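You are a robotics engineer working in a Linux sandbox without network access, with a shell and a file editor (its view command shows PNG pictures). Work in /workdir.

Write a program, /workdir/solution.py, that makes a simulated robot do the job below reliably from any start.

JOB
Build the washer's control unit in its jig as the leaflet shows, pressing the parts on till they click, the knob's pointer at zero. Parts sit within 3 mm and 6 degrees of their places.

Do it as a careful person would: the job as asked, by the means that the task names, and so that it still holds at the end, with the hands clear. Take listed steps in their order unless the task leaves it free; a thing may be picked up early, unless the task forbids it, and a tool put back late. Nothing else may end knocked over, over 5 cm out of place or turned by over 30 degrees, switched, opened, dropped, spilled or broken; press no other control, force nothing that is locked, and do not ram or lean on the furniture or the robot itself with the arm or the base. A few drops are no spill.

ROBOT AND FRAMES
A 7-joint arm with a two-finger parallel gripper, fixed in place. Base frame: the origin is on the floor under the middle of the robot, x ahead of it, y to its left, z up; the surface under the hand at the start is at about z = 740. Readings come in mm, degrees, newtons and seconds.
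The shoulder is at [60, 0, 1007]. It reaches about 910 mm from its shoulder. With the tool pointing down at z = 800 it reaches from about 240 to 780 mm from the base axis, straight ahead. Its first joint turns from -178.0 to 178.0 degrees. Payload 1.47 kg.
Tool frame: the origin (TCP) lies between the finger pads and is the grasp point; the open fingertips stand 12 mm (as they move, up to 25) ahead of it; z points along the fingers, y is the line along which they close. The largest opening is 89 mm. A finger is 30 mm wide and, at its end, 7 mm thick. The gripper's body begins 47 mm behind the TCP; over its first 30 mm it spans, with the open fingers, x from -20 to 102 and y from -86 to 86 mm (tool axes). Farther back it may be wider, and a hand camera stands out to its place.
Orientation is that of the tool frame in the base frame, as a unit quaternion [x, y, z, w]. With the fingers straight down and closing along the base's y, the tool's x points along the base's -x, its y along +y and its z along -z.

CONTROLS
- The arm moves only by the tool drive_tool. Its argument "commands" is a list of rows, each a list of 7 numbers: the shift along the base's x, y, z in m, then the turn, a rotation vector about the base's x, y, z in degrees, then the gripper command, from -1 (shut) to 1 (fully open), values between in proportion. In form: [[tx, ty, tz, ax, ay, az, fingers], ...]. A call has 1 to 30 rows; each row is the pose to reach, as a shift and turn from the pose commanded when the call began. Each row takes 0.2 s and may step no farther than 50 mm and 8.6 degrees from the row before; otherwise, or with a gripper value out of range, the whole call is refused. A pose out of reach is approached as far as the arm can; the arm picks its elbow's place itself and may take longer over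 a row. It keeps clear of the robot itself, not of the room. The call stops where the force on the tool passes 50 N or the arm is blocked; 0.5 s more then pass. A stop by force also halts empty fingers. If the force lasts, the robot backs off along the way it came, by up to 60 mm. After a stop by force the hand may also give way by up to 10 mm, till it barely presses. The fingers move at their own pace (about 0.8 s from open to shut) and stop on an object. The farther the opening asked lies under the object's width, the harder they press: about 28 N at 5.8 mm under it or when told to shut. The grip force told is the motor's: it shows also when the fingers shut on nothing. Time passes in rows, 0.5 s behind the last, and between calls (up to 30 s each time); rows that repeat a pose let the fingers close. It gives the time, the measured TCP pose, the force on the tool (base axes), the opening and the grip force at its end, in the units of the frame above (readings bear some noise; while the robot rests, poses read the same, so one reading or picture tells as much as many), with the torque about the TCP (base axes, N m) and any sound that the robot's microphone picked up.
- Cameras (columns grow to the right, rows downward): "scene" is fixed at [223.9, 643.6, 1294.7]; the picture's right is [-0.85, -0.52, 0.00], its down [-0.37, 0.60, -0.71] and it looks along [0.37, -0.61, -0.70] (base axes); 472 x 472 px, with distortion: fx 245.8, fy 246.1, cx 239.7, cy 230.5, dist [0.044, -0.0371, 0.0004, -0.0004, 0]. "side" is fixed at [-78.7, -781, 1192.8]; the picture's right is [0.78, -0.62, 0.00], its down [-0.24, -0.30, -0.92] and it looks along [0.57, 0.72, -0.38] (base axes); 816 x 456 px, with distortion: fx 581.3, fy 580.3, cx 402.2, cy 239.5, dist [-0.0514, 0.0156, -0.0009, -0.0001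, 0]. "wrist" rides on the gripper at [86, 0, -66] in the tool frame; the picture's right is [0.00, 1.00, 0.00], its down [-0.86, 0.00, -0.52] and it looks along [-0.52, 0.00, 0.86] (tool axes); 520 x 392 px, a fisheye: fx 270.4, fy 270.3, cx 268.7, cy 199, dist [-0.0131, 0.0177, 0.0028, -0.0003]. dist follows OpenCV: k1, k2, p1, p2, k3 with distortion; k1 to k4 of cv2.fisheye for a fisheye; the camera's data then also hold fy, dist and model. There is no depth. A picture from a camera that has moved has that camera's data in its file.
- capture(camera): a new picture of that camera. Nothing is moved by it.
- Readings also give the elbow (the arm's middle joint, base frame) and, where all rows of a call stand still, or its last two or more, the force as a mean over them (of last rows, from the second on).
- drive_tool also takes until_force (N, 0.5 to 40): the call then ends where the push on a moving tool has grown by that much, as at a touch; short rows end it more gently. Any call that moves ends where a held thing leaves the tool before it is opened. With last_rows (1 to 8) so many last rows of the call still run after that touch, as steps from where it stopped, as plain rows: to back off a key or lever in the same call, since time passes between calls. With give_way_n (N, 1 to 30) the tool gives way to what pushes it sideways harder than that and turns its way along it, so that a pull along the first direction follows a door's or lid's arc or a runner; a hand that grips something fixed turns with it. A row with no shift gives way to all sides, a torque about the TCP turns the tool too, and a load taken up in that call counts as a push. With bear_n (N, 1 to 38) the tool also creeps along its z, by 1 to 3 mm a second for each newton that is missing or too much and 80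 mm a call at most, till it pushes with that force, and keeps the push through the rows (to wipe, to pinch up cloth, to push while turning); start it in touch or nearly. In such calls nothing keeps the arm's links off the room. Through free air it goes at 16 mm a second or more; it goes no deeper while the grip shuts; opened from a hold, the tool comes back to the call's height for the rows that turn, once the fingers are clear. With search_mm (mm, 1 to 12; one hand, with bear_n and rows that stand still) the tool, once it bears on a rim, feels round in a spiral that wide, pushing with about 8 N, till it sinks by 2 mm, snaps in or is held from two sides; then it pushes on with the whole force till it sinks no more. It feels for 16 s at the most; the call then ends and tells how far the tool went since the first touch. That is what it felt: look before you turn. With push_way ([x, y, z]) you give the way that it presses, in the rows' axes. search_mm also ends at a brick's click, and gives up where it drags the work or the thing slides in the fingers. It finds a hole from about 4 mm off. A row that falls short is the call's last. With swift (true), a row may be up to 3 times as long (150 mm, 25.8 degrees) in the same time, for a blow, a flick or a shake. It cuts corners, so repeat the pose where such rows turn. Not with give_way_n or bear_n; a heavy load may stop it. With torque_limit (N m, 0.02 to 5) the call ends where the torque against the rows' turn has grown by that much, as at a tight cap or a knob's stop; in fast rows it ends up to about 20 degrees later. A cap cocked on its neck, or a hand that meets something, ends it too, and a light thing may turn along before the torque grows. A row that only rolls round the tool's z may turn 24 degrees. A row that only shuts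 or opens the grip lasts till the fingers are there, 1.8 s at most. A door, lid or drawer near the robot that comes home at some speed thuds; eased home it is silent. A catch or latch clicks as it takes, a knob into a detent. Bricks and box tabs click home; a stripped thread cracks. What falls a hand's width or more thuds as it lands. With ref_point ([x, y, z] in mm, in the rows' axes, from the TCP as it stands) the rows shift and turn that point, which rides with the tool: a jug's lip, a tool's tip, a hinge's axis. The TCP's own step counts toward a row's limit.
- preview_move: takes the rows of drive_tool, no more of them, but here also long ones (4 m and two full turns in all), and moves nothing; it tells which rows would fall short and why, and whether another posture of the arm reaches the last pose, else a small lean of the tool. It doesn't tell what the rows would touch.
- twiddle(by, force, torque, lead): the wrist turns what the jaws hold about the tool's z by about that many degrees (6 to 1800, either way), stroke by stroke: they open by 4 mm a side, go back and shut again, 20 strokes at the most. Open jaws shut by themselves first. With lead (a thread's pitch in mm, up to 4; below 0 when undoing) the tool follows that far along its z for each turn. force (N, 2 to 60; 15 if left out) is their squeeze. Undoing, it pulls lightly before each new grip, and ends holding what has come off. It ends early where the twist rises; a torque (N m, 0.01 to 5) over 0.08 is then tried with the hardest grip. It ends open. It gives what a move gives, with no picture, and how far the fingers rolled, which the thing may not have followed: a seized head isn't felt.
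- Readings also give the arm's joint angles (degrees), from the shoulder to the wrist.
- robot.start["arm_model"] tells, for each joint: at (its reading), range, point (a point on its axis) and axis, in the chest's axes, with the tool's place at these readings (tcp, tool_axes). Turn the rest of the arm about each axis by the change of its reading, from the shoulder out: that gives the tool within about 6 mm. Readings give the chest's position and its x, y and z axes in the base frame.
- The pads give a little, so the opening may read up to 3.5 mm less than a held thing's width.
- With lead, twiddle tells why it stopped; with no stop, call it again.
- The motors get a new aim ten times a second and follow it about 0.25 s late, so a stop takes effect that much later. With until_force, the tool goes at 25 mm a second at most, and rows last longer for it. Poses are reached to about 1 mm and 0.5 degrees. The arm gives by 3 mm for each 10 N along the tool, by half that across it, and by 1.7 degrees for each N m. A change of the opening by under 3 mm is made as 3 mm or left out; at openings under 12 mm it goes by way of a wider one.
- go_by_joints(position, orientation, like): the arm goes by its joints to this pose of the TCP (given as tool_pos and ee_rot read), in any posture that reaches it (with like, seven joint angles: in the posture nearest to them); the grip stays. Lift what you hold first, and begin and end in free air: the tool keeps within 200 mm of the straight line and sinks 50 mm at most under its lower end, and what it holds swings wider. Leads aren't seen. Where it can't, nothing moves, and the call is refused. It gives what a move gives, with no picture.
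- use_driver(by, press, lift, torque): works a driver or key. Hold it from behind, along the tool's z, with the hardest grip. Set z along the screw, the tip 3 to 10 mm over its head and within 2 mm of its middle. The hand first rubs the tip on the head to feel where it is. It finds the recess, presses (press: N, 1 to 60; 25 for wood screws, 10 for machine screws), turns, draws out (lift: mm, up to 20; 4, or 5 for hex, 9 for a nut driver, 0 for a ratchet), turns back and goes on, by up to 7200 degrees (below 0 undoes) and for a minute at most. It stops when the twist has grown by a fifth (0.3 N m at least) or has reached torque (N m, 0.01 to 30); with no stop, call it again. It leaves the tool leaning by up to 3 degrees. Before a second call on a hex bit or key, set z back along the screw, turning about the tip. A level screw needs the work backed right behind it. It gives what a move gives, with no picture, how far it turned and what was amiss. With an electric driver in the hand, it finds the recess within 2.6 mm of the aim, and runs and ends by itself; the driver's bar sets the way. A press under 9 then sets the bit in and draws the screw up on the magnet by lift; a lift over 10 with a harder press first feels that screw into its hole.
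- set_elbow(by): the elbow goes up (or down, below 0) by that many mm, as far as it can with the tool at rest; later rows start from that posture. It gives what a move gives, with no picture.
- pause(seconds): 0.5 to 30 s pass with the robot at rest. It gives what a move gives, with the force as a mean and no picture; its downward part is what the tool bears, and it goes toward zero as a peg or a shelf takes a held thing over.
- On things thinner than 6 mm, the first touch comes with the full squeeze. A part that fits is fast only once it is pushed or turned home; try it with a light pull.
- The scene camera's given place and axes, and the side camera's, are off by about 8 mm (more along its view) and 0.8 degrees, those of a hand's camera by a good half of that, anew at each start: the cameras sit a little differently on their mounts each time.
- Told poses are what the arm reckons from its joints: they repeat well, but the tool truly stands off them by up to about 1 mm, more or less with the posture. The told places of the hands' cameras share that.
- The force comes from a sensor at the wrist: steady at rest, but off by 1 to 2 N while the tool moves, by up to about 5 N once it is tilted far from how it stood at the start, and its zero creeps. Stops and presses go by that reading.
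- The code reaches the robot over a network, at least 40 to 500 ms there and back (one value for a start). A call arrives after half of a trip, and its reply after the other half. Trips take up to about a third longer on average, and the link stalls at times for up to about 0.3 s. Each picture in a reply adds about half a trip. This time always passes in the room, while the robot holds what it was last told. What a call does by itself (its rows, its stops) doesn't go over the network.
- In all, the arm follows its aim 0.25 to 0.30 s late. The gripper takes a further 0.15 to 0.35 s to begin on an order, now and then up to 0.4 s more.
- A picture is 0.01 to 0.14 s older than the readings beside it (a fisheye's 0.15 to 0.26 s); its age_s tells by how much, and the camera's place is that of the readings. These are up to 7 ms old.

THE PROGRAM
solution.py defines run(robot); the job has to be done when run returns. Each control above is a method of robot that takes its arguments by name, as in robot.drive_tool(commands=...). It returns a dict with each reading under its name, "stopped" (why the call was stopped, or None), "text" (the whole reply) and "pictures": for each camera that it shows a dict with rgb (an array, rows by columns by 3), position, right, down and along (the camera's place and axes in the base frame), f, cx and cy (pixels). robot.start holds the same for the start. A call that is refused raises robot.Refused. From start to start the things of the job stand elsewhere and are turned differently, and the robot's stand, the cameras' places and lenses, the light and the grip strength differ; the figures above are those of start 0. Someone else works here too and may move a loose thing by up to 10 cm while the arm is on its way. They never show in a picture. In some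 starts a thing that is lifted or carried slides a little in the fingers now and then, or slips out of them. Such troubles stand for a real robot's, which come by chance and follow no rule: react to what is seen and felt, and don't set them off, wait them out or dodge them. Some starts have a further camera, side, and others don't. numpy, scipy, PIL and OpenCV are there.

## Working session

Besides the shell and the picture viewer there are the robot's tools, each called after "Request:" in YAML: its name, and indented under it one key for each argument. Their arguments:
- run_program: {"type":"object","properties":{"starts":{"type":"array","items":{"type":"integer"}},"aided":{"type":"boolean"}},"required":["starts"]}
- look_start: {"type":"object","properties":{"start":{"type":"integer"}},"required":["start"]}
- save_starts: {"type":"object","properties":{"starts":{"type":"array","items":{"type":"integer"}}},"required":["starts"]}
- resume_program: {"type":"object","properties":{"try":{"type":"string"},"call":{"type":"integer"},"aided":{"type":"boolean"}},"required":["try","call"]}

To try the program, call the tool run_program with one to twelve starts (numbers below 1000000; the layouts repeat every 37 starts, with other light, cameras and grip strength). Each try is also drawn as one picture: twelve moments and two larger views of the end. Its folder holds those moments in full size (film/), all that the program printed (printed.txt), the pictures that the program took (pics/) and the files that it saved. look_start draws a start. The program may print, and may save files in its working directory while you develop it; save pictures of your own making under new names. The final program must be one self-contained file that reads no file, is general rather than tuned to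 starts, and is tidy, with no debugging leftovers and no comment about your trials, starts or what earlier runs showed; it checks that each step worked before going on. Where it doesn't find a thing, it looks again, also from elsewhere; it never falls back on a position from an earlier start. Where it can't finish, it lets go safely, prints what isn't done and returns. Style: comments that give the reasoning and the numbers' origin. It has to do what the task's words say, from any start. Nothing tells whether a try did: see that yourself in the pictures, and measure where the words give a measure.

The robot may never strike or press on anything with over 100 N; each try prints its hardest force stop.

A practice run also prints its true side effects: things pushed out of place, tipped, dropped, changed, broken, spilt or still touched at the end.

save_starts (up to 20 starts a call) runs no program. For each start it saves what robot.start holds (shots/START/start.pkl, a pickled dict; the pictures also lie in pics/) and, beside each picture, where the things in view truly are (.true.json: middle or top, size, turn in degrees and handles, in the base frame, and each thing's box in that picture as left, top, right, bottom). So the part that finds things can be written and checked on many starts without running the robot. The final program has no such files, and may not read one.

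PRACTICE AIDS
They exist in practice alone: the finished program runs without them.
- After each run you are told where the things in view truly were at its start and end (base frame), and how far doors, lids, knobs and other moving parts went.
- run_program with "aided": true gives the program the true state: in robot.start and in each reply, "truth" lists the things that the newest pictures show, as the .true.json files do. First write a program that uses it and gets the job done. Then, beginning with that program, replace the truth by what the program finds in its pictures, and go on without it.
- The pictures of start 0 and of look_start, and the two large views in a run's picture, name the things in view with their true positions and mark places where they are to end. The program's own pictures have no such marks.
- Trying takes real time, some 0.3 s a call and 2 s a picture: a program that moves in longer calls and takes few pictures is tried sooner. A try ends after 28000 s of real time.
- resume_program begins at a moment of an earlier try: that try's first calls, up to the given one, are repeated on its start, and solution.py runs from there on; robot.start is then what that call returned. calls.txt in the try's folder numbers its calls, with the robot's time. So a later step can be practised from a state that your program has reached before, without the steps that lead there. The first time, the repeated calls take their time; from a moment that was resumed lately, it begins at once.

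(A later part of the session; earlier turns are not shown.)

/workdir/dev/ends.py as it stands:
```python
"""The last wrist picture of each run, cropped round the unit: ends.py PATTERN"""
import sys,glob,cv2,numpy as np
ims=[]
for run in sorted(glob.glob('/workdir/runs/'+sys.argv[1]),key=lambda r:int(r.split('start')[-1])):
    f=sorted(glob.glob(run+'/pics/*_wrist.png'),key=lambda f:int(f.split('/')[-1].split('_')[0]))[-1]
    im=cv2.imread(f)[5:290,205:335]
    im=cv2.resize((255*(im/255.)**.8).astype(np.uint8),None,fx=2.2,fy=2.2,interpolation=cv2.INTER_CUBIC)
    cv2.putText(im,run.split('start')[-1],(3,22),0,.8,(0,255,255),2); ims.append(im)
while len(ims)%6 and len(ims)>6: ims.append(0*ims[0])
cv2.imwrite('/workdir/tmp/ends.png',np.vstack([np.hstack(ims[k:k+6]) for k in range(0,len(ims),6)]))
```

Request:
run_program:
  starts: [160,161,162,163,164,165,166,167,168,169,170,171]
  aided: true

```text
start 160: the program ran to its end; ended at 1011 s after 519 calls; force stops 0; side effects: none; picture: runs/036_start160/film.png
truly, at the start (base frame, mm): unit housing middle [58.0, 476.0, 748.0], turned 123.0 degrees; circuit board middle [132.0, 559.0, 750.0], turned -42.0 degrees; purple capacitor middle [276.0, 229.0, 749.0], turned 4.0 degrees; selector switch middle [254.0, 308.0, 751.0], turned -139.0 degrees; display module middle [680.0, 147.0, 748.0], turned 139.0 degrees; buzzer middle [580.0, 142.0, 748.0], turned 155.0 degrees; relay middle [362.0, 76.0, 748.0], turned -166.0 degrees; relay middle [760.0, 49.0, 748.0], turned -62.0 degrees; relay middle [463.0, 39.0, 748.0], turned -40.0 degrees; fascia middle [228.0, 613.0, 753.0], turned -51.0 degrees; display bezel middle [541.0, -61.0, 744.0], turned -140.0 degrees; dial ring middle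 [392.0, 172.0, 744.0], turned 49.0 degrees; programme knob middle [449.0, 93.0, 752.0], turned -145.0 degrees; red button cap middle [319.0, 271.0, 746.0], turned 67.0 degrees; grey button cap middle [600.0, 114.0, 746.0], turned -150.0 degrees; grey button cap middle [617.0, 69.0, 746.0], turned 29.0 degrees
truly, at the end (base frame, mm): unit housing middle [392.0, 321.0, 759.0], turned -45.0 degrees; circuit board middle [400.0, 315.0, 767.0], turned -45.0 degrees; purple capacitor middle [323.0, 392.0, 768.0], turned -56.0 degrees; selector switch middle [347.0, 367.0, 777.0], turned 135.0 degrees; display module middle [400.0, 315.0, 768.0], turned 134.0 degrees; buzzer middle [426.0, 288.0, 767.0], turned -10.0 degrees; relay middle [443.0, 271.0, 768.0], turned -45.0 degrees; relay middle [477.0, 237.0, 768.0], turned 134.0 degrees; relay middle [460.0, 254.0, 768.0], turned 135.0 degrees; fascia middle [399.0, 315.0, 776.0], turned -45.0 degrees; display bezel middle [399.0, 315.0, 787.0], turned -45.0 degrees; dial ring middle [347.0, 367.0, 787.0], turned 169.0 degrees; programme knob middle [347.0, 367.0, 795.0], turned -45.0 degrees; red button cap middle [319.0, 395.0, 788.0], turned 141.0 degrees; grey button cap middle [432.0, 282.0, 788.0], turned -30.0 degrees; grey button cap middle [447.0, 266.0, 788.0], turned 164.0 degrees

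start 161: the program ran to its end; ended at 1204 s after 724 calls; force stops 0; side effects: none; picture: runs/036_start161/film.png
truly, at the start (base frame, mm): unit housing middle [58.0, 547.0, 748.0], turned -50.0 degrees; circuit board middle [164.0, 620.0, 750.0], turned 152.0 degrees; purple capacitor middle [351.0, 188.0, 749.0], turned -100.0 degrees; selector switch middle [651.0, 156.0, 751.0], turned -93.0 degrees; display module middle [712.0, 51.0, 748.0], turned 54.0 degrees; buzzer middle [423.0, 100.0, 748.0], turned -39.0 degrees; relay middle [497.0, 159.0, 748.0], turned 24.0 degrees; relay middle [356.0, 324.0, 748.0], turned -137.0 degrees; relay middle [589.0, 372.0, 748.0], turned 140.0 degrees; fascia middle [195.0, 785.0, 753.0], turned 140.0 degrees; display bezel middle [834.0, 117.0, 744.0], turned 53.0 degrees; dial ring middle [819.0, 357.0, 744.0], turned -27.0 degrees; programme knob middle [544.0, 258.0, 752.0], turned -167.0 degrees; red button cap middle [460.0, 501.0, 746.0], turned -6.0 degrees; grey button cap middle [752.0, 150.0, 746.0], turned 73.0 degrees; grey button cap middle [643.0, 27.0, 746.0], turned 92.0 degrees
truly, at the end (base frame, mm): unit housing middle [393.0, 392.0, 759.0], turned -45.0 degrees; circuit board middle [400.0, 385.0, 767.0], turned -45.0 degrees; purple capacitor middle [322.0, 462.0, 768.0], turned -146.0 degrees; selector switch middle [347.0, 437.0, 777.0], turned -135.0 degrees; display module middle [400.0, 385.0, 768.0], turned 135.0 degrees; buzzer middle [427.0, 359.0, 767.0], turned 81.0 degrees; relay middle [478.0, 308.0, 768.0], turned 136.0 degrees; relay middle [444.0, 342.0, 768.0], turned -44.0 degrees; relay middle [461.0, 325.0, 768.0], turned -44.0 degrees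; fascia middle [400.0, 385.0, 776.0], turned -45.0 degrees; display bezel middle [400.0, 385.0, 787.0], turned -44.0 degrees; dial ring middle [347.0, 437.0, 787.0], turned -67.0 degrees; programme knob middle [347.0, 437.0, 795.0], turned -45.0 degrees; red button cap middle [319.0, 465.0, 788.0], turned -51.0 degrees; grey button cap middle [464.0, 322.0, 788.0], turned 125.0 degrees; grey button cap middle [448.0, 337.0, 788.0], turned -133.0 degrees

start 162: the program ran to its end; ended at 974 s after 568 calls; force stops 0; side effects: none; picture: runs/036_start162/film.png
truly, at the start (base frame, mm): unit housing middle [353.0, 431.0, 748.0], turned -90.0 degrees; circuit board middle [483.0, 407.0, 750.0], turned -85.0 degrees; purple capacitor middle [354.0, 247.0, 749.0], turned 76.0 degrees; selector switch middle [335.0, -11.0, 751.0], turned 168.0 degrees; display module middle [453.0, -259.0, 748.0], turned 177.0 degrees; buzzer middle [591.0, -14.0, 748.0], turned 114.0 degrees; relay middle [332.0, -183.0, 748.0], turned 86.0 degrees; relay middle [397.0, 181.0, 748.0], turned -90.0 degrees; relay middle [492.0, -368.0, 748.0], turned 21.0 degrees; fascia middle [615.0, 459.0, 753.0], turned 109.0 degrees; display bezel middle [427.0, -186.0, 744.0], turned 48.0 degrees; dial ring middle [688.0, -420.0, 744.0], turned 57.0 degrees; programme knob middle [665.0, -90.0, 752.0], turned -80.0 degrees; red button cap middle [657.0, 171.0, 746.0], turned -63.0 degrees; grey button cap middle [523.0, -273.0, 746.0], turned -2.0 degrees; grey button cap middle [347.0, -80.0, 746.0], turned -1.0 degrees
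truly, at the end (base frame, mm): unit housing middle [505.0, 99.0, 759.0], turned -90.0 degrees; circuit board middle [506.0, 89.0, 767.0], turned -90.0 degrees; purple capacitor middle [506.0, 198.0, 768.0], turned -30.0 degrees; selector switch middle [506.0, 163.0, 777.0], turned -180.0 degrees; display module middle [506.0, 89.0, 768.0], turned -90.0 degrees; buzzer middle [506.0, 51.0, 767.0], turned -156.0 degrees; relay middle [506.0, 3.0, 768.0], turned -90.0 degrees; relay middle [506.0, 27.0, 768.0], turned 91.0 degrees; relay middle [505.0, -21.0, 768.0], turned -90.0 degrees; fascia middle [505.0, 90.0, 776.0], turned -90.0 degrees; display bezel middle [505.0, 90.0, 787.0], turned 90.0 degrees; dial ring middle [505.0, 164.0, 787.0], turned -38.0 degrees; programme knob middle [506.0, 163.0, 795.0], turned -90.0 degrees; red button cap middle [505.0, 204.0, 788.0], turned -63.0 degrees; grey button cap middle [505.0, 22.0, 788.0], turned 103.0 degrees; grey button cap middle [505.0, 44.0, 788.0], turned 104.0 degrees

start 163: the program ran to its end; ended at 1232 s after 626 calls; force stops 0; side effects: none; picture: runs/036_start163/film.png
truly, at the start (base frame, mm): unit housing middle [314.0, 174.0, 748.0], turned -89.0 degrees; circuit board middle [407.0, 308.0, 750.0], turned 93.0 degrees; purple capacitor middle [302.0, -34.0, 749.0], turned -51.0 degrees; selector switch middle [618.0, -260.0, 751.0], turned 113.0 degrees; display module middle [396.0, -376.0, 748.0], turned 121.0 degrees; buzzer middle [456.0, -411.0, 748.0], turned -57.0 degrees; relay middle [574.0, -103.0, 748.0], turned 79.0 degrees; relay middle [449.0, -453.0, 748.0], turned -161.0 degrees; relay middle [349.0, -168.0, 748.0], turned 125.0 degrees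; fascia middle [591.0, 327.0, 753.0], turned -160.0 degrees; display bezel middle [429.0, -248.0, 744.0], turned 9.0 degrees; dial ring middle [550.0, -165.0, 744.0], turned 152.0 degrees; programme knob middle [602.0, -50.0, 752.0], turned 68.0 degrees; red button cap middle [651.0, -335.0, 746.0], turned -9.0 degrees; grey button cap middle [563.0, 30.0, 746.0], turned -15.0 degrees; grey button cap middle [480.0, -331.0, 746.0], turned 70.0 degrees
truly, at the end (base frame, mm): unit housing middle [455.0, 0.0, 759.0], turned -90.0 degrees; circuit board middle [455.0, -10.0, 767.0], turned -90.0 degrees; purple capacitor middle [456.0, 99.0, 768.0], turned -143.0 degrees; selector switch middle [456.0, 64.0, 777.0], turned 180.0 degrees; display module middle [455.0, -10.0, 768.0], turned -90.0 degrees; buzzer middle [455.0, -48.0, 767.0], turned 138.0 degrees; relay middle [455.0, -72.0, 768.0], turned -91.0 degrees; relay middle [454.0, -120.0, 768.0], turned 90.0 degrees; relay middle [455.0, -96.0, 768.0], turned -90.0 degrees; fascia middle [455.0, -9.0, 776.0], turned -90.0 degrees; display bezel middle [455.0, -9.0, 787.0], turned 90.0 degrees; dial ring middle [455.0, 65.0, 787.0], turned 96.0 degrees; programme knob middle [456.0, 64.0, 795.0], turned -91.0 degrees; red button cap middle [455.0, 105.0, 788.0], turned -114.0 degrees; grey button cap middle [455.0, -55.0, 788.0], turned 60.0 degrees; grey button cap middle [455.0, -99.0, 788.0], turned -80.0 degrees

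start 164: the program ran to its end; ended at 869 s after 506 calls; force stops 0; side effects: none; picture: runs/036_start164/film.png
truly, at the start (base frame, mm): unit housing middle [319.0, 379.0, 748.0], turned -90.0 degrees; circuit board middle [531.0, 378.0, 750.0], turned -164.0 degrees; purple capacitor middle [296.0, 12.0, 749.0], turned 150.0 degrees; selector switch middle [337.0, 97.0, 751.0], turned 72.0 degrees; display module middle [577.0, -74.0, 748.0], turned 167.0 degrees; buzzer middle [338.0, -154.0, 748.0], turned -37.0 degrees; relay middle [341.0, -314.0, 748.0], turned 164.0 degrees; relay middle [350.0, -108.0, 748.0], turned 22.0 degrees; relay middle [409.0, -123.0, 748.0], turned -167.0 degrees; fascia middle [573.0, 137.0, 753.0], turned -95.0 degrees; display bezel middle [453.0, -387.0, 744.0], turned -139.0 degrees; dial ring middle [671.0, -211.0, 744.0], turned -82.0 degrees; programme knob middle [492.0, -136.0, 752.0], turned 3.0 degrees; red button cap middle [643.0, 126.0, 746.0], turned 116.0 degrees; grey button cap middle [637.0, -139.0, 746.0], turned -47.0 degrees; grey button cap middle [363.0, 15.0, 746.0], turned -122.0 degrees
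truly, at the end (base frame, mm): unit housing middle [455.0, 100.0, 759.0], turned -90.0 degrees; circuit board middle [455.0, 90.0, 767.0], turned -90.0 degrees; purple capacitor middle [456.0, 199.0, 768.0], turned 60.0 degrees; selector switch middle [456.0, 164.0, 777.0], turned 0.0 degrees; display module middle [455.0, 90.0, 768.0], turned -90.0 degrees; buzzer middle [455.0, 52.0, 767.0], turned 158.0 degrees; relay middle [455.0, -20.0, 768.0], turned -90.0 degrees; relay middle [455.0, 4.0, 768.0], turned -90.0 degrees; relay middle [455.0, 28.0, 768.0], turned -90.0 degrees; fascia middle [455.0, 90.0, 776.0], turned -90.0 degrees; display bezel middle [455.0, 90.0, 787.0], turned -90.0 degrees; dial ring middle [455.0, 164.0, 787.0], turned -171.0 degrees; programme knob middle [456.0, 164.0, 795.0], turned -89.0 degrees; red button cap middle [455.0, 204.0, 788.0], turned -109.0 degrees; grey button cap middle [455.0, 22.0, 788.0], turned 148.0 degrees; grey button cap middle [455.0, 44.0, 788.0], turned 163.0 degrees

start 165: the program ran to its end; ended at 939 s after 503 calls; force stops 0; side effects: none; picture: runs/036_start165/film.png
truly, at the start (base frame, mm): unit housing middle [376.0, 426.0, 748.0], turned -107.0 degrees; circuit board middle [489.0, 396.0, 750.0], turned -88.0 degrees; purple capacitor middle [394.0, -376.0, 749.0], turned -114.0 degrees; selector switch middle [666.0, -142.0, 751.0], turned -113.0 degrees; display module middle [592.0, -403.0, 748.0], turned 59.0 degrees; buzzer middle [758.0, -384.0, 748.0], turned -180.0 degrees; relay middle [379.0, 22.0, 748.0], turned -25.0 degrees; relay middle [325.0, -267.0, 748.0], turned 75.0 degrees; relay middle [391.0, -57.0, 748.0], turned -5.0 degrees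; fascia middle [629.0, 246.0, 753.0], turned 101.0 degrees; display bezel middle [405.0, -280.0, 744.0], turned -24.0 degrees; dial ring middle [530.0, -156.0, 744.0], turned 60.0 degrees; programme knob middle [629.0, 81.0, 752.0], turned -102.0 degrees; red button cap middle [612.0, -88.0, 746.0], turned -26.0 degrees; grey button cap middle [570.0, -222.0, 746.0], turned -124.0 degrees; grey button cap middle [600.0, 23.0, 746.0], turned 175.0 degrees
truly, at the end (base frame, mm): unit housing middle [504.0, 100.0, 759.0], turned -90.0 degrees; circuit board middle [504.0, 90.0, 767.0], turned -90.0 degrees; purple capacitor middle [505.0, 199.0, 768.0], turned -159.0 degrees; selector switch middle [504.0, 164.0, 777.0], turned 90.0 degrees; display module middle [504.0, 90.0, 768.0], turned 90.0 degrees; buzzer middle [504.0, 52.0, 767.0], turned -105.0 degrees; relay middle [504.0, 28.0, 768.0], turned 91.0 degrees; relay middle [504.0, -20.0, 768.0], turned -90.0 degrees; relay middle [504.0, 4.0, 768.0], turned 89.0 degrees; fascia middle [504.0, 90.0, 776.0], turned -90.0 degrees; display bezel middle [504.0, 90.0, 787.0], turned 90.0 degrees; dial ring middle [504.0, 164.0, 787.0], turned 61.0 degrees; programme knob middle [504.0, 164.0, 795.0], turned -90.0 degrees; red button cap middle [504.0, 204.0, 788.0], turned -116.0 degrees; grey button cap middle [504.0, 22.0, 788.0], turned 71.0 degrees; grey button cap middle [504.0, 44.0, 788.0], turned -109.0 degrees

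start 166: the program ran to its end; ended at 936 s after 514 calls; force stops 0; side effects: none; picture: runs/036_start166/film.png
truly, at the start (base frame, mm): unit housing middle [375.0, 520.0, 748.0], turned -90.0 degrees; circuit board middle [486.0, 449.0, 750.0], turned -96.0 degrees; purple capacitor middle [736.0, -230.0, 749.0], turned -62.0 degrees; selector switch middle [401.0, 48.0, 751.0], turned 16.0 degrees; display module middle [439.0, -210.0, 748.0], turned 72.0 degrees; buzzer middle [395.0, -281.0, 748.0], turned 53.0 degrees; relay middle [371.0, -238.0, 748.0], turned -73.0 degrees; relay middle [614.0, -26.0, 748.0], turned -53.0 degrees; relay middle [593.0, -126.0, 748.0], turned 138.0 degrees; fascia middle [596.0, 416.0, 753.0], turned -97.0 degrees; display bezel middle [502.0, -436.0, 744.0], turned 33.0 degrees; dial ring middle [469.0, -352.0, 744.0], turned -16.0 degrees; programme knob middle [356.0, -190.0, 752.0], turned -72.0 degrees; red button cap middle [592.0, 77.0, 746.0], turned 111.0 degrees; grey button cap middle [528.0, -320.0, 746.0], turned -23.0 degrees; grey button cap middle [521.0, -225.0, 746.0], turned -167.0 degrees
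truly, at the end (base frame, mm): unit housing middle [504.0, 100.0, 759.0], turned -90.0 degrees; circuit board middle [505.0, 91.0, 767.0], turned -90.0 degrees; purple capacitor middle [505.0, 200.0, 768.0], turned -155.0 degrees; selector switch middle [505.0, 165.0, 777.0], turned 0.0 degrees; display module middle [505.0, 91.0, 768.0], turned 90.0 degrees; buzzer middle [505.0, 53.0, 767.0], turned -81.0 degrees; relay middle [505.0, -19.0, 768.0], turned 90.0 degrees; relay middle [505.0, 29.0, 768.0], turned 90.0 degrees; relay middle [505.0, 5.0, 768.0], turned -90.0 degrees; fascia middle [504.0, 90.0, 776.0], turned -90.0 degrees; display bezel middle [504.0, 90.0, 787.0], turned 90.0 degrees; dial ring middle [504.0, 164.0, 787.0], turned -105.0 degrees; programme knob middle [505.0, 165.0, 795.0], turned -90.0 degrees; red button cap middle [504.0, 204.0, 788.0], turned 6.0 degrees; grey button cap middle [504.0, 22.0, 788.0], turned 172.0 degrees; grey button cap middle [504.0, 44.0, 788.0], turned -77.0 degrees

start 167: the program ran to its end; ended at 1258 s after 713 calls; force stops 0; side effects: none; picture: runs/036_start167/film.png
truly, at the start (base frame, mm): unit housing middle [301.0, 506.0, 748.0], turned -82.0 degrees; circuit board middle [686.0, 395.0, 750.0], turned -73.0 degrees; purple capacitor middle [651.0, -31.0, 749.0], turned -26.0 degrees; selector switch middle [380.0, -149.0, 751.0], turned 12.0 degrees; display module middle [534.0, -226.0, 748.0], turned 22.0 degrees; buzzer middle [287.0, 37.0, 748.0], turned 76.0 degrees; relay middle [588.0, -1.0, 748.0], turned 107.0 degrees; relay middle [524.0, -153.0, 748.0], turned -169.0 degrees; relay middle [648.0, -269.0, 748.0], turned 55.0 degrees; fascia middle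 [451.0, 424.0, 753.0], turned 114.0 degrees; display bezel middle [347.0, -221.0, 744.0], turned -33.0 degrees; dial ring middle [437.0, -408.0, 744.0], turned 95.0 degrees; programme knob middle [548.0, -67.0, 752.0], turned 96.0 degrees; red button cap middle [319.0, -96.0, 746.0], turned -78.0 degrees; grey button cap middle [365.0, -279.0, 746.0], turned 79.0 degrees; grey button cap middle [623.0, -93.0, 746.0], turned 5.0 degrees
truly, at the end (base frame, mm): unit housing middle [455.0, 99.0, 759.0], turned -90.0 degrees; circuit board middle [455.0, 90.0, 767.0], turned -90.0 degrees; purple capacitor middle [455.0, 199.0, 768.0], turned 19.0 degrees; selector switch middle [455.0, 164.0, 777.0], turned 1.0 degrees; display module middle [455.0, 90.0, 768.0], turned 90.0 degrees; buzzer middle [455.0, 52.0, 767.0], turned 167.0 degrees; relay middle [455.0, 28.0, 768.0], turned -90.0 degrees; relay middle [455.0, 4.0, 768.0], turned -89.0 degrees; relay middle [455.0, -20.0, 768.0], turned 90.0 degrees; fascia middle [455.0, 90.0, 776.0], turned -90.0 degrees; display bezel middle [455.0, 90.0, 787.0], turned 90.0 degrees; dial ring middle [455.0, 164.0, 787.0], turned 126.0 degrees; programme knob middle [455.0, 164.0, 795.0], turned -90.0 degrees; red button cap middle [454.0, 204.0, 788.0], turned -63.0 degrees; grey button cap middle [455.0, 0.0, 788.0], turned -56.0 degrees; grey button cap middle [455.0, 22.0, 788.0], turned -175.0 degrees

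start 168: the program ran to its end; ended at 1041 s after 604 calls; force stops 0; side effects: none; picture: runs/036_start168/film.png
truly, at the start (base frame, mm): unit housing middle [6.0, 529.0, 748.0], turned 139.0 degrees; circuit board middle [21.0, 711.0, 750.0], turned -57.0 degrees; purple capacitor middle [378.0, 63.0, 749.0], turned -18.0 degrees; selector switch middle [218.0, 288.0, 751.0], turned 68.0 degrees; display module middle [536.0, 113.0, 748.0], turned 65.0 degrees; buzzer middle [511.0, 46.0, 748.0], turned 1.0 degrees; relay middle [430.0, 90.0, 748.0], turned -171.0 degrees; relay middle [619.0, 226.0, 748.0], turned -176.0 degrees; relay middle [488.0, 345.0, 748.0], turned 100.0 degrees; fascia middle [214.0, 780.0, 753.0], turned -64.0 degrees; display bezel middle [686.0, 246.0, 744.0], turned -105.0 degrees; dial ring middle [189.0, 346.0, 744.0], turned -152.0 degrees; programme knob middle [279.0, 179.0, 752.0], turned 19.0 degrees; red button cap middle [570.0, 404.0, 746.0], turned -99.0 degrees; grey button cap middle [486.0, 420.0, 746.0], turned 138.0 degrees; grey button cap middle [346.0, 469.0, 746.0], turned -148.0 degrees
truly, at the end (base frame, mm): unit housing middle [287.0, 428.0, 759.0], turned -45.0 degrees; circuit board middle [294.0, 420.0, 767.0], turned -45.0 degrees; purple capacitor middle [217.0, 498.0, 768.0], turned -79.0 degrees; selector switch middle [242.0, 473.0, 777.0], turned 45.0 degrees; display module middle [294.0, 420.0, 768.0], turned 135.0 degrees; buzzer middle [321.0, 394.0, 767.0], turned 136.0 degrees; relay middle [372.0, 343.0, 768.0], turned -45.0 degrees; relay middle [355.0, 360.0, 768.0], turned -45.0 degrees; relay middle [338.0, 377.0, 768.0], turned -45.0 degrees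; fascia middle [294.0, 421.0, 776.0], turned -45.0 degrees; display bezel middle [294.0, 421.0, 787.0], turned -45.0 degrees; dial ring middle [242.0, 473.0, 787.0], turned -151.0 degrees; programme knob middle [242.0, 473.0, 795.0], turned -44.0 degrees; red button cap middle [213.0, 502.0, 788.0], turned 36.0 degrees; grey button cap middle [342.0, 373.0, 788.0], turned -103.0 degrees; grey button cap middle [327.0, 389.0, 788.0], turned -64.0 degrees

start 169: the program ran to its end; ended at 1223 s after 672 calls; force stops 0; side effects: none; picture: runs/036_start169/film.png
truly, at the start (base frame, mm): unit housing middle [83.0, 522.0, 748.0], turned -46.0 degrees; circuit board middle [170.0, 645.0, 750.0], turned -35.0 degrees; purple capacitor middle [597.0, 201.0, 749.0], turned -108.0 degrees; selector switch middle [289.0, 320.0, 751.0], turned -106.0 degrees; display module middle [320.0, 260.0, 748.0], turned -149.0 degrees; buzzer middle [758.0, 294.0, 748.0], turned 100.0 degrees; relay middle [549.0, 369.0, 748.0], turned -14.0 degrees; relay middle [505.0, 454.0, 748.0], turned -88.0 degrees; relay middle [664.0, 305.0, 748.0], turned -158.0 degrees; fascia middle [363.0, 630.0, 753.0], turned -30.0 degrees; display bezel middle [692.0, 48.0, 744.0], turned 115.0 degrees; dial ring middle [664.0, -49.0, 744.0], turned 74.0 degrees; programme knob middle [621.0, 146.0, 752.0], turned -2.0 degrees; red button cap middle [410.0, 243.0, 746.0], turned 34.0 degrees; grey button cap middle [401.0, 155.0, 746.0], turned -174.0 degrees; grey button cap middle [819.0, 192.0, 746.0], turned -8.0 degrees
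truly, at the end (base frame, mm): unit housing middle [393.0, 393.0, 759.0], turned -45.0 degrees; circuit board middle [400.0, 386.0, 767.0], turned -45.0 degrees; purple capacitor middle [323.0, 463.0, 768.0], turned -168.0 degrees; selector switch middle [348.0, 438.0, 777.0], turned 45.0 degrees; display module middle [400.0, 386.0, 768.0], turned -45.0 degrees; buzzer middle [427.0, 359.0, 767.0], turned 108.0 degrees; relay middle [461.0, 325.0, 768.0], turned 135.0 degrees; relay middle [444.0, 342.0, 768.0], turned 135.0 degrees; relay middle [478.0, 308.0, 768.0], turned -45.0 degrees; fascia middle [400.0, 386.0, 776.0], turned -45.0 degrees; display bezel middle [400.0, 386.0, 787.0], turned 135.0 degrees; dial ring middle [347.0, 438.0, 787.0], turned 105.0 degrees; programme knob middle [348.0, 438.0, 795.0], turned -46.0 degrees; red button cap middle [319.0, 467.0, 788.0], turned -57.0 degrees; grey button cap middle [432.0, 353.0, 788.0], turned -69.0 degrees; grey button cap middle [463.0, 322.0, 788.0], turned -13.0 degrees

start 170: the program ran to its end; ended at 1001 s after 530 calls; force stops 0; side effects: none; picture: runs/036_start170/film.png
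truly, at the start (base frame, mm): unit housing middle [341.0, 495.0, 748.0], turned 87.0 degrees; circuit board middle [441.0, 480.0, 750.0], turned -94.0 degrees; purple capacitor middle [364.0, -202.0, 749.0], turned -47.0 degrees; selector switch middle [452.0, -141.0, 751.0], turned 176.0 degrees; display module middle [358.0, -17.0, 748.0], turned 120.0 degrees; buzzer middle [421.0, -223.0, 748.0], turned 119.0 degrees; relay middle [489.0, -384.0, 748.0], turned -81.0 degrees; relay middle [450.0, -266.0, 748.0], turned 159.0 degrees; relay middle [644.0, 110.0, 748.0], turned 163.0 degrees; fascia middle [648.0, 511.0, 753.0], turned -108.0 degrees; display bezel middle [357.0, -135.0, 744.0], turned -19.0 degrees; dial ring middle [821.0, -178.0, 744.0], turned -145.0 degrees; programme knob middle [375.0, 40.0, 752.0], turned -71.0 degrees; red button cap middle [345.0, 87.0, 746.0], turned 80.0 degrees; grey button cap middle [711.0, 65.0, 746.0], turned 1.0 degrees; grey button cap middle [528.0, -70.0, 746.0], turned -136.0 degrees
truly, at the end (base frame, mm): unit housing middle [505.0, 150.0, 759.0], turned -90.0 degrees; circuit board middle [506.0, 140.0, 767.0], turned -90.0 degrees; purple capacitor middle [506.0, 249.0, 768.0], turned -2.0 degrees; selector switch middle [506.0, 214.0, 777.0], turned -180.0 degrees; display module middle [506.0, 140.0, 768.0], turned 91.0 degrees; buzzer middle [506.0, 102.0, 767.0], turned -31.0 degrees; relay middle [506.0, 30.0, 768.0], turned 90.0 degrees; relay middle [506.0, 54.0, 768.0], turned -90.0 degrees; relay middle [506.0, 78.0, 768.0], turned -89.0 degrees; fascia middle [505.0, 140.0, 776.0], turned -90.0 degrees; display bezel middle [505.0, 140.0, 787.0], turned 91.0 degrees; dial ring middle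 [505.0, 214.0, 787.0], turned 68.0 degrees; programme knob middle [506.0, 214.0, 795.0], turned -90.0 degrees; red button cap middle [505.0, 254.0, 788.0], turned -70.0 degrees; grey button cap middle [506.0, 50.0, 788.0], turned -133.0 degrees; grey button cap middle [506.0, 72.0, 788.0], turned 44.0 degrees

start 171: the program ran to its end; ended at 1103 s after 654 calls; force stops 0; side effects: none; picture: runs/036_start171/film.png
truly, at the start (base frame, mm): unit housing middle [354.0, 272.0, 748.0], turned -91.0 degrees; circuit board middle [438.0, 347.0, 750.0], turned -88.0 degrees; purple capacitor middle [359.0, 12.0, 749.0], turned -70.0 degrees; selector switch middle [443.0, -241.0, 751.0], turned 22.0 degrees; display module middle [643.0, -448.0, 748.0], turned -75.0 degrees; buzzer middle [459.0, -504.0, 748.0], turned 21.0 degrees; relay middle [586.0, -95.0, 748.0], turned -117.0 degrees; relay middle [360.0, -35.0, 748.0], turned 86.0 degrees; relay middle [606.0, -152.0, 748.0], turned -95.0 degrees; fascia middle [594.0, 404.0, 753.0], turned -117.0 degrees; display bezel middle [391.0, -351.0, 744.0], turned 107.0 degrees; dial ring middle [286.0, -106.0, 744.0], turned -101.0 degrees; programme knob middle [500.0, -289.0, 752.0], turned 126.0 degrees; red button cap middle [598.0, -6.0, 746.0], turned 39.0 degrees; grey button cap middle [574.0, 34.0, 746.0], turned -16.0 degrees; grey button cap middle [316.0, -328.0, 746.0], turned 117.0 degrees
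truly, at the end (base frame, mm): unit housing middle [456.0, -1.0, 759.0], turned -90.0 degrees; circuit board middle [456.0, -10.0, 767.0], turned -90.0 degrees; purple capacitor middle [456.0, 99.0, 768.0], turned -161.0 degrees; selector switch middle [456.0, 64.0, 777.0], turned -180.0 degrees; display module middle [456.0, -10.0, 768.0], turned -90.0 degrees; buzzer middle [456.0, -48.0, 767.0], turned -145.0 degrees; relay middle [456.0, -120.0, 768.0], turned 90.0 degrees; relay middle [456.0, -96.0, 768.0], turned -91.0 degrees; relay middle [456.0, -72.0, 768.0], turned 90.0 degrees; fascia middle [456.0, -10.0, 776.0], turned -90.0 degrees; display bezel middle [456.0, -10.0, 787.0], turned -90.0 degrees; dial ring middle [456.0, 64.0, 787.0], turned -86.0 degrees; programme knob middle [456.0, 64.0, 795.0], turned -90.0 degrees; red button cap middle [456.0, 104.0, 788.0], turned 24.0 degrees; grey button cap middle [456.0, -56.0, 788.0], turned 59.0 degrees; grey button cap middle [455.0, -100.0, 788.0], turned -55.0 degrees
```

```bash
cd /workdir; python3 dev/ends.py '036_*'; python3 -c "
import cv2; im=cv2.imread('tmp/ends.png'); cv2.imwrite('tmp/ends.png',cv2.resize(im,None,fx=.6,fy=.6,interpolation=cv2.INTER_AREA))"; python3 dev/ev.py '036_*' | grep -v -E " touch |refitted <fascia.*b=0.4|held thing left|REFUSED" | cut -c1-150; grep -c " stock " runs/036_*/log.txt | tr '\n' ' '; cat runs/036_*/printed.txt | head
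```

```text
## 036_start160 1010.6 c519 v96 END 987.87 63.11
## 036_start161 1203.9 c724 v140 END 1204.65 83.23
   relay 110 |  442.3 c270 v53 truth in tool relay [ 0.16 -0.17 2.01] 0.03 0
   relay 110 |  463.8 c274 v54 search [2.14 1.42 3.5 ] [ 0.44 -0.43 -0.72] (1.10 -0.80 6.70) False 18.80
   dial ring |  585.2 c347 v66 DROPPED [552.81 388.87 784.91] [106.12 111.15 45. ] 5.90
   dial ring |  603.5 c362 v69 looked round (<dial ring [573.6 359.1] 0 b=0.73>)
## 036_start162  973.9 c567 v102 END 978.52 65.29
   circuit b |  137.4 c91 v23 NOTE bad grip
   circuit b |  151.1 c103 v26 looked round (<circuit board [536.7 403.9] -83 b=0.87>)
   circuit b |  151.1 c103 v26 seen circuit board None None
   relay 86 |  470.1 c279 v55 search [-2.9 -0.08 3.7 ] [-0.24 0.24 0.46] (1.20 3.40 8.20) False 18.90
   fascia 0 |  593.7 c343 v65 truth in tool fascia [-0.21 0.35 6.5 ] -0.40 0
   fascia 0 |  593.7 c343 v66 SLID [-0.76 0. 6. ] 0.01
## 036_start163 1231.2 c626 v125 END 1170.59 79.14
   selector  |  264.8 c139 v32 DROPPED [ 545.48 -237.02 772.91] [227.42 88.77 32.91] 0.00
   selector  |  296.6 c156 v35 looked round ()
   selector  |  321.2 c167 v37 NOTE bad grip
   selector  |  334.6 c176 v39 looked round (<selector switch [ 563.3 -204.6] 73 LYING b=0.69>)
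## 036_start164  868.6 c506 v94 END 909.68 59.28
   circuit b |  157.7 c99 v25 SLID [ 1.36 0. -0.65] -0.27
   programme |  650.6 c378 v72 search [-2.2 -0.91 0.4 ] [-0.23 -0.23 0.06] (-1.90 -1.10 10.20) False 26.80
## 036_start165  938.8 c503 v95 END 940.55 63.51
## 036_start166  935.5 c514 v95 END 961.91 59.96
## 036_start167 1257.5 c713 v145 END 1205.44 88.42
   housing 0 |  120.7 c70 v19 DROPPED [301.06 495.77 870.56] [-406.09 -153.06 130.35] 31.70
   selector  |  317.6 c186 v43 NOTE bad grip
   selector  |  346.5 c200 v45 DROPPED [ 450.04 -224.79 761.56] [314.86 -5.94 21.35] 5.90
   selector  |  370.0 c215 v48 looked round (<selector switch [ 442. -301.2] -36 LYING b=0.46>)
   relay 110 |  671.1 c380 v80 DROPPED [ 614.53 -114.85 788.41] [205.34 158.84 48.2 ] 0.00
## 036_start168 1040.8 c604 v114 END 1085.00 75.87
   circuit b |  160.7 c95 v24 DROPPED [ 20.58 711.26 867.29] [-398.69 11.59 127.27] 0.00
   fascia 0 |  607.3 c350 v69 DROPPED [214.19 778.57 867.86] [-309.77 196.29 127.85] 0.00
## 036_start169 1222.9 c672 v133 END 1155.52 86.47
   selector  |  285.8 c154 v33 DROPPED [345.25 436.89 792.2 ] [-75.19 -2.14 52.1 ] 0.00
   selector  |  308.0 c169 v36 looked round (<selector switch [295. 389.3] -122 LYING b=0.55>)
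   display m |  485.7 c269 v58 NOTE bad grip
   fascia 0 |  748.2 c411 v83 DROPPED [362.85 629.9 873.65] [-199.13 146.86 133.55] 0.00
## 036_start170 1001.0 c529 v97 END 986.36 61.59
## 036_start171 1102.4 c654 v128 END 1050.08 71.01
   display m |  346.1 c198 v40 DROPPED [ 594.25 -165.47 789.01] [154.89 139.98 48.8 ] 0.00
   display m |  366.8 c213 v43 looked round (<display module [ 594.1 -212.2] 69 b=0.63>)
   relay 62 |  492.7 c285 v58 NOTE bad grip
runs/036_start160/log.txt:1 runs/036_start161/log.txt:1 runs/036_start162/log.txt:1 runs/036_start163/log.txt:1 runs/036_start164/log.txt:1 runs/036_start165/log.txt:1 runs/036_start166/log.txt:1 runs/036_start167/log.txt:1 runs/036_start168/log.txt:1 runs/036_start169/log.txt:1 runs/036_start170/log.txt:1 runs/036_start171/log.txt:1 
```

View /workdir/tmp/ends.png

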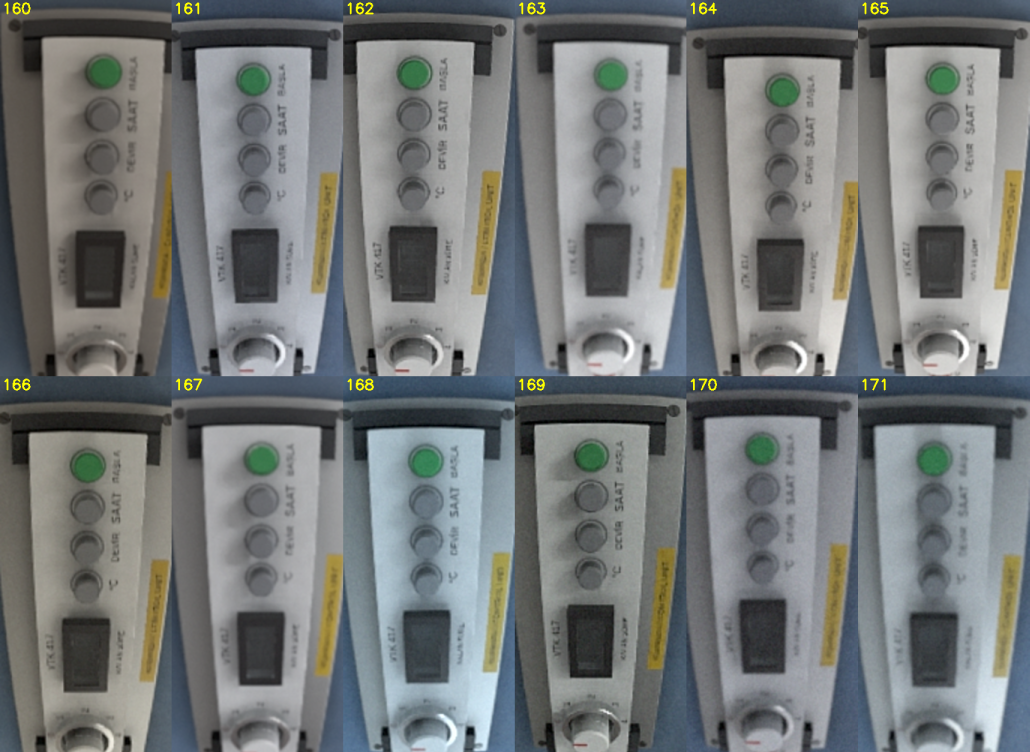

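```bash
cd /workdir && cp -r src /tmp/src_v28 && python3 dev/tidy.py && cp solution.py /tmp/solution_v28_tidy.py && grep -n -i -E "truth|open\(|pickle|\.say|debug|trial|start [0-9]" solution.py; python3 -c "import solution; print('imports ok')"; md5sum solution.py
```

```text
unused run
unused attributes set()
2189 lines
imports ok
a840bf027428d07519f4b383c8dc110c  solution.py
```

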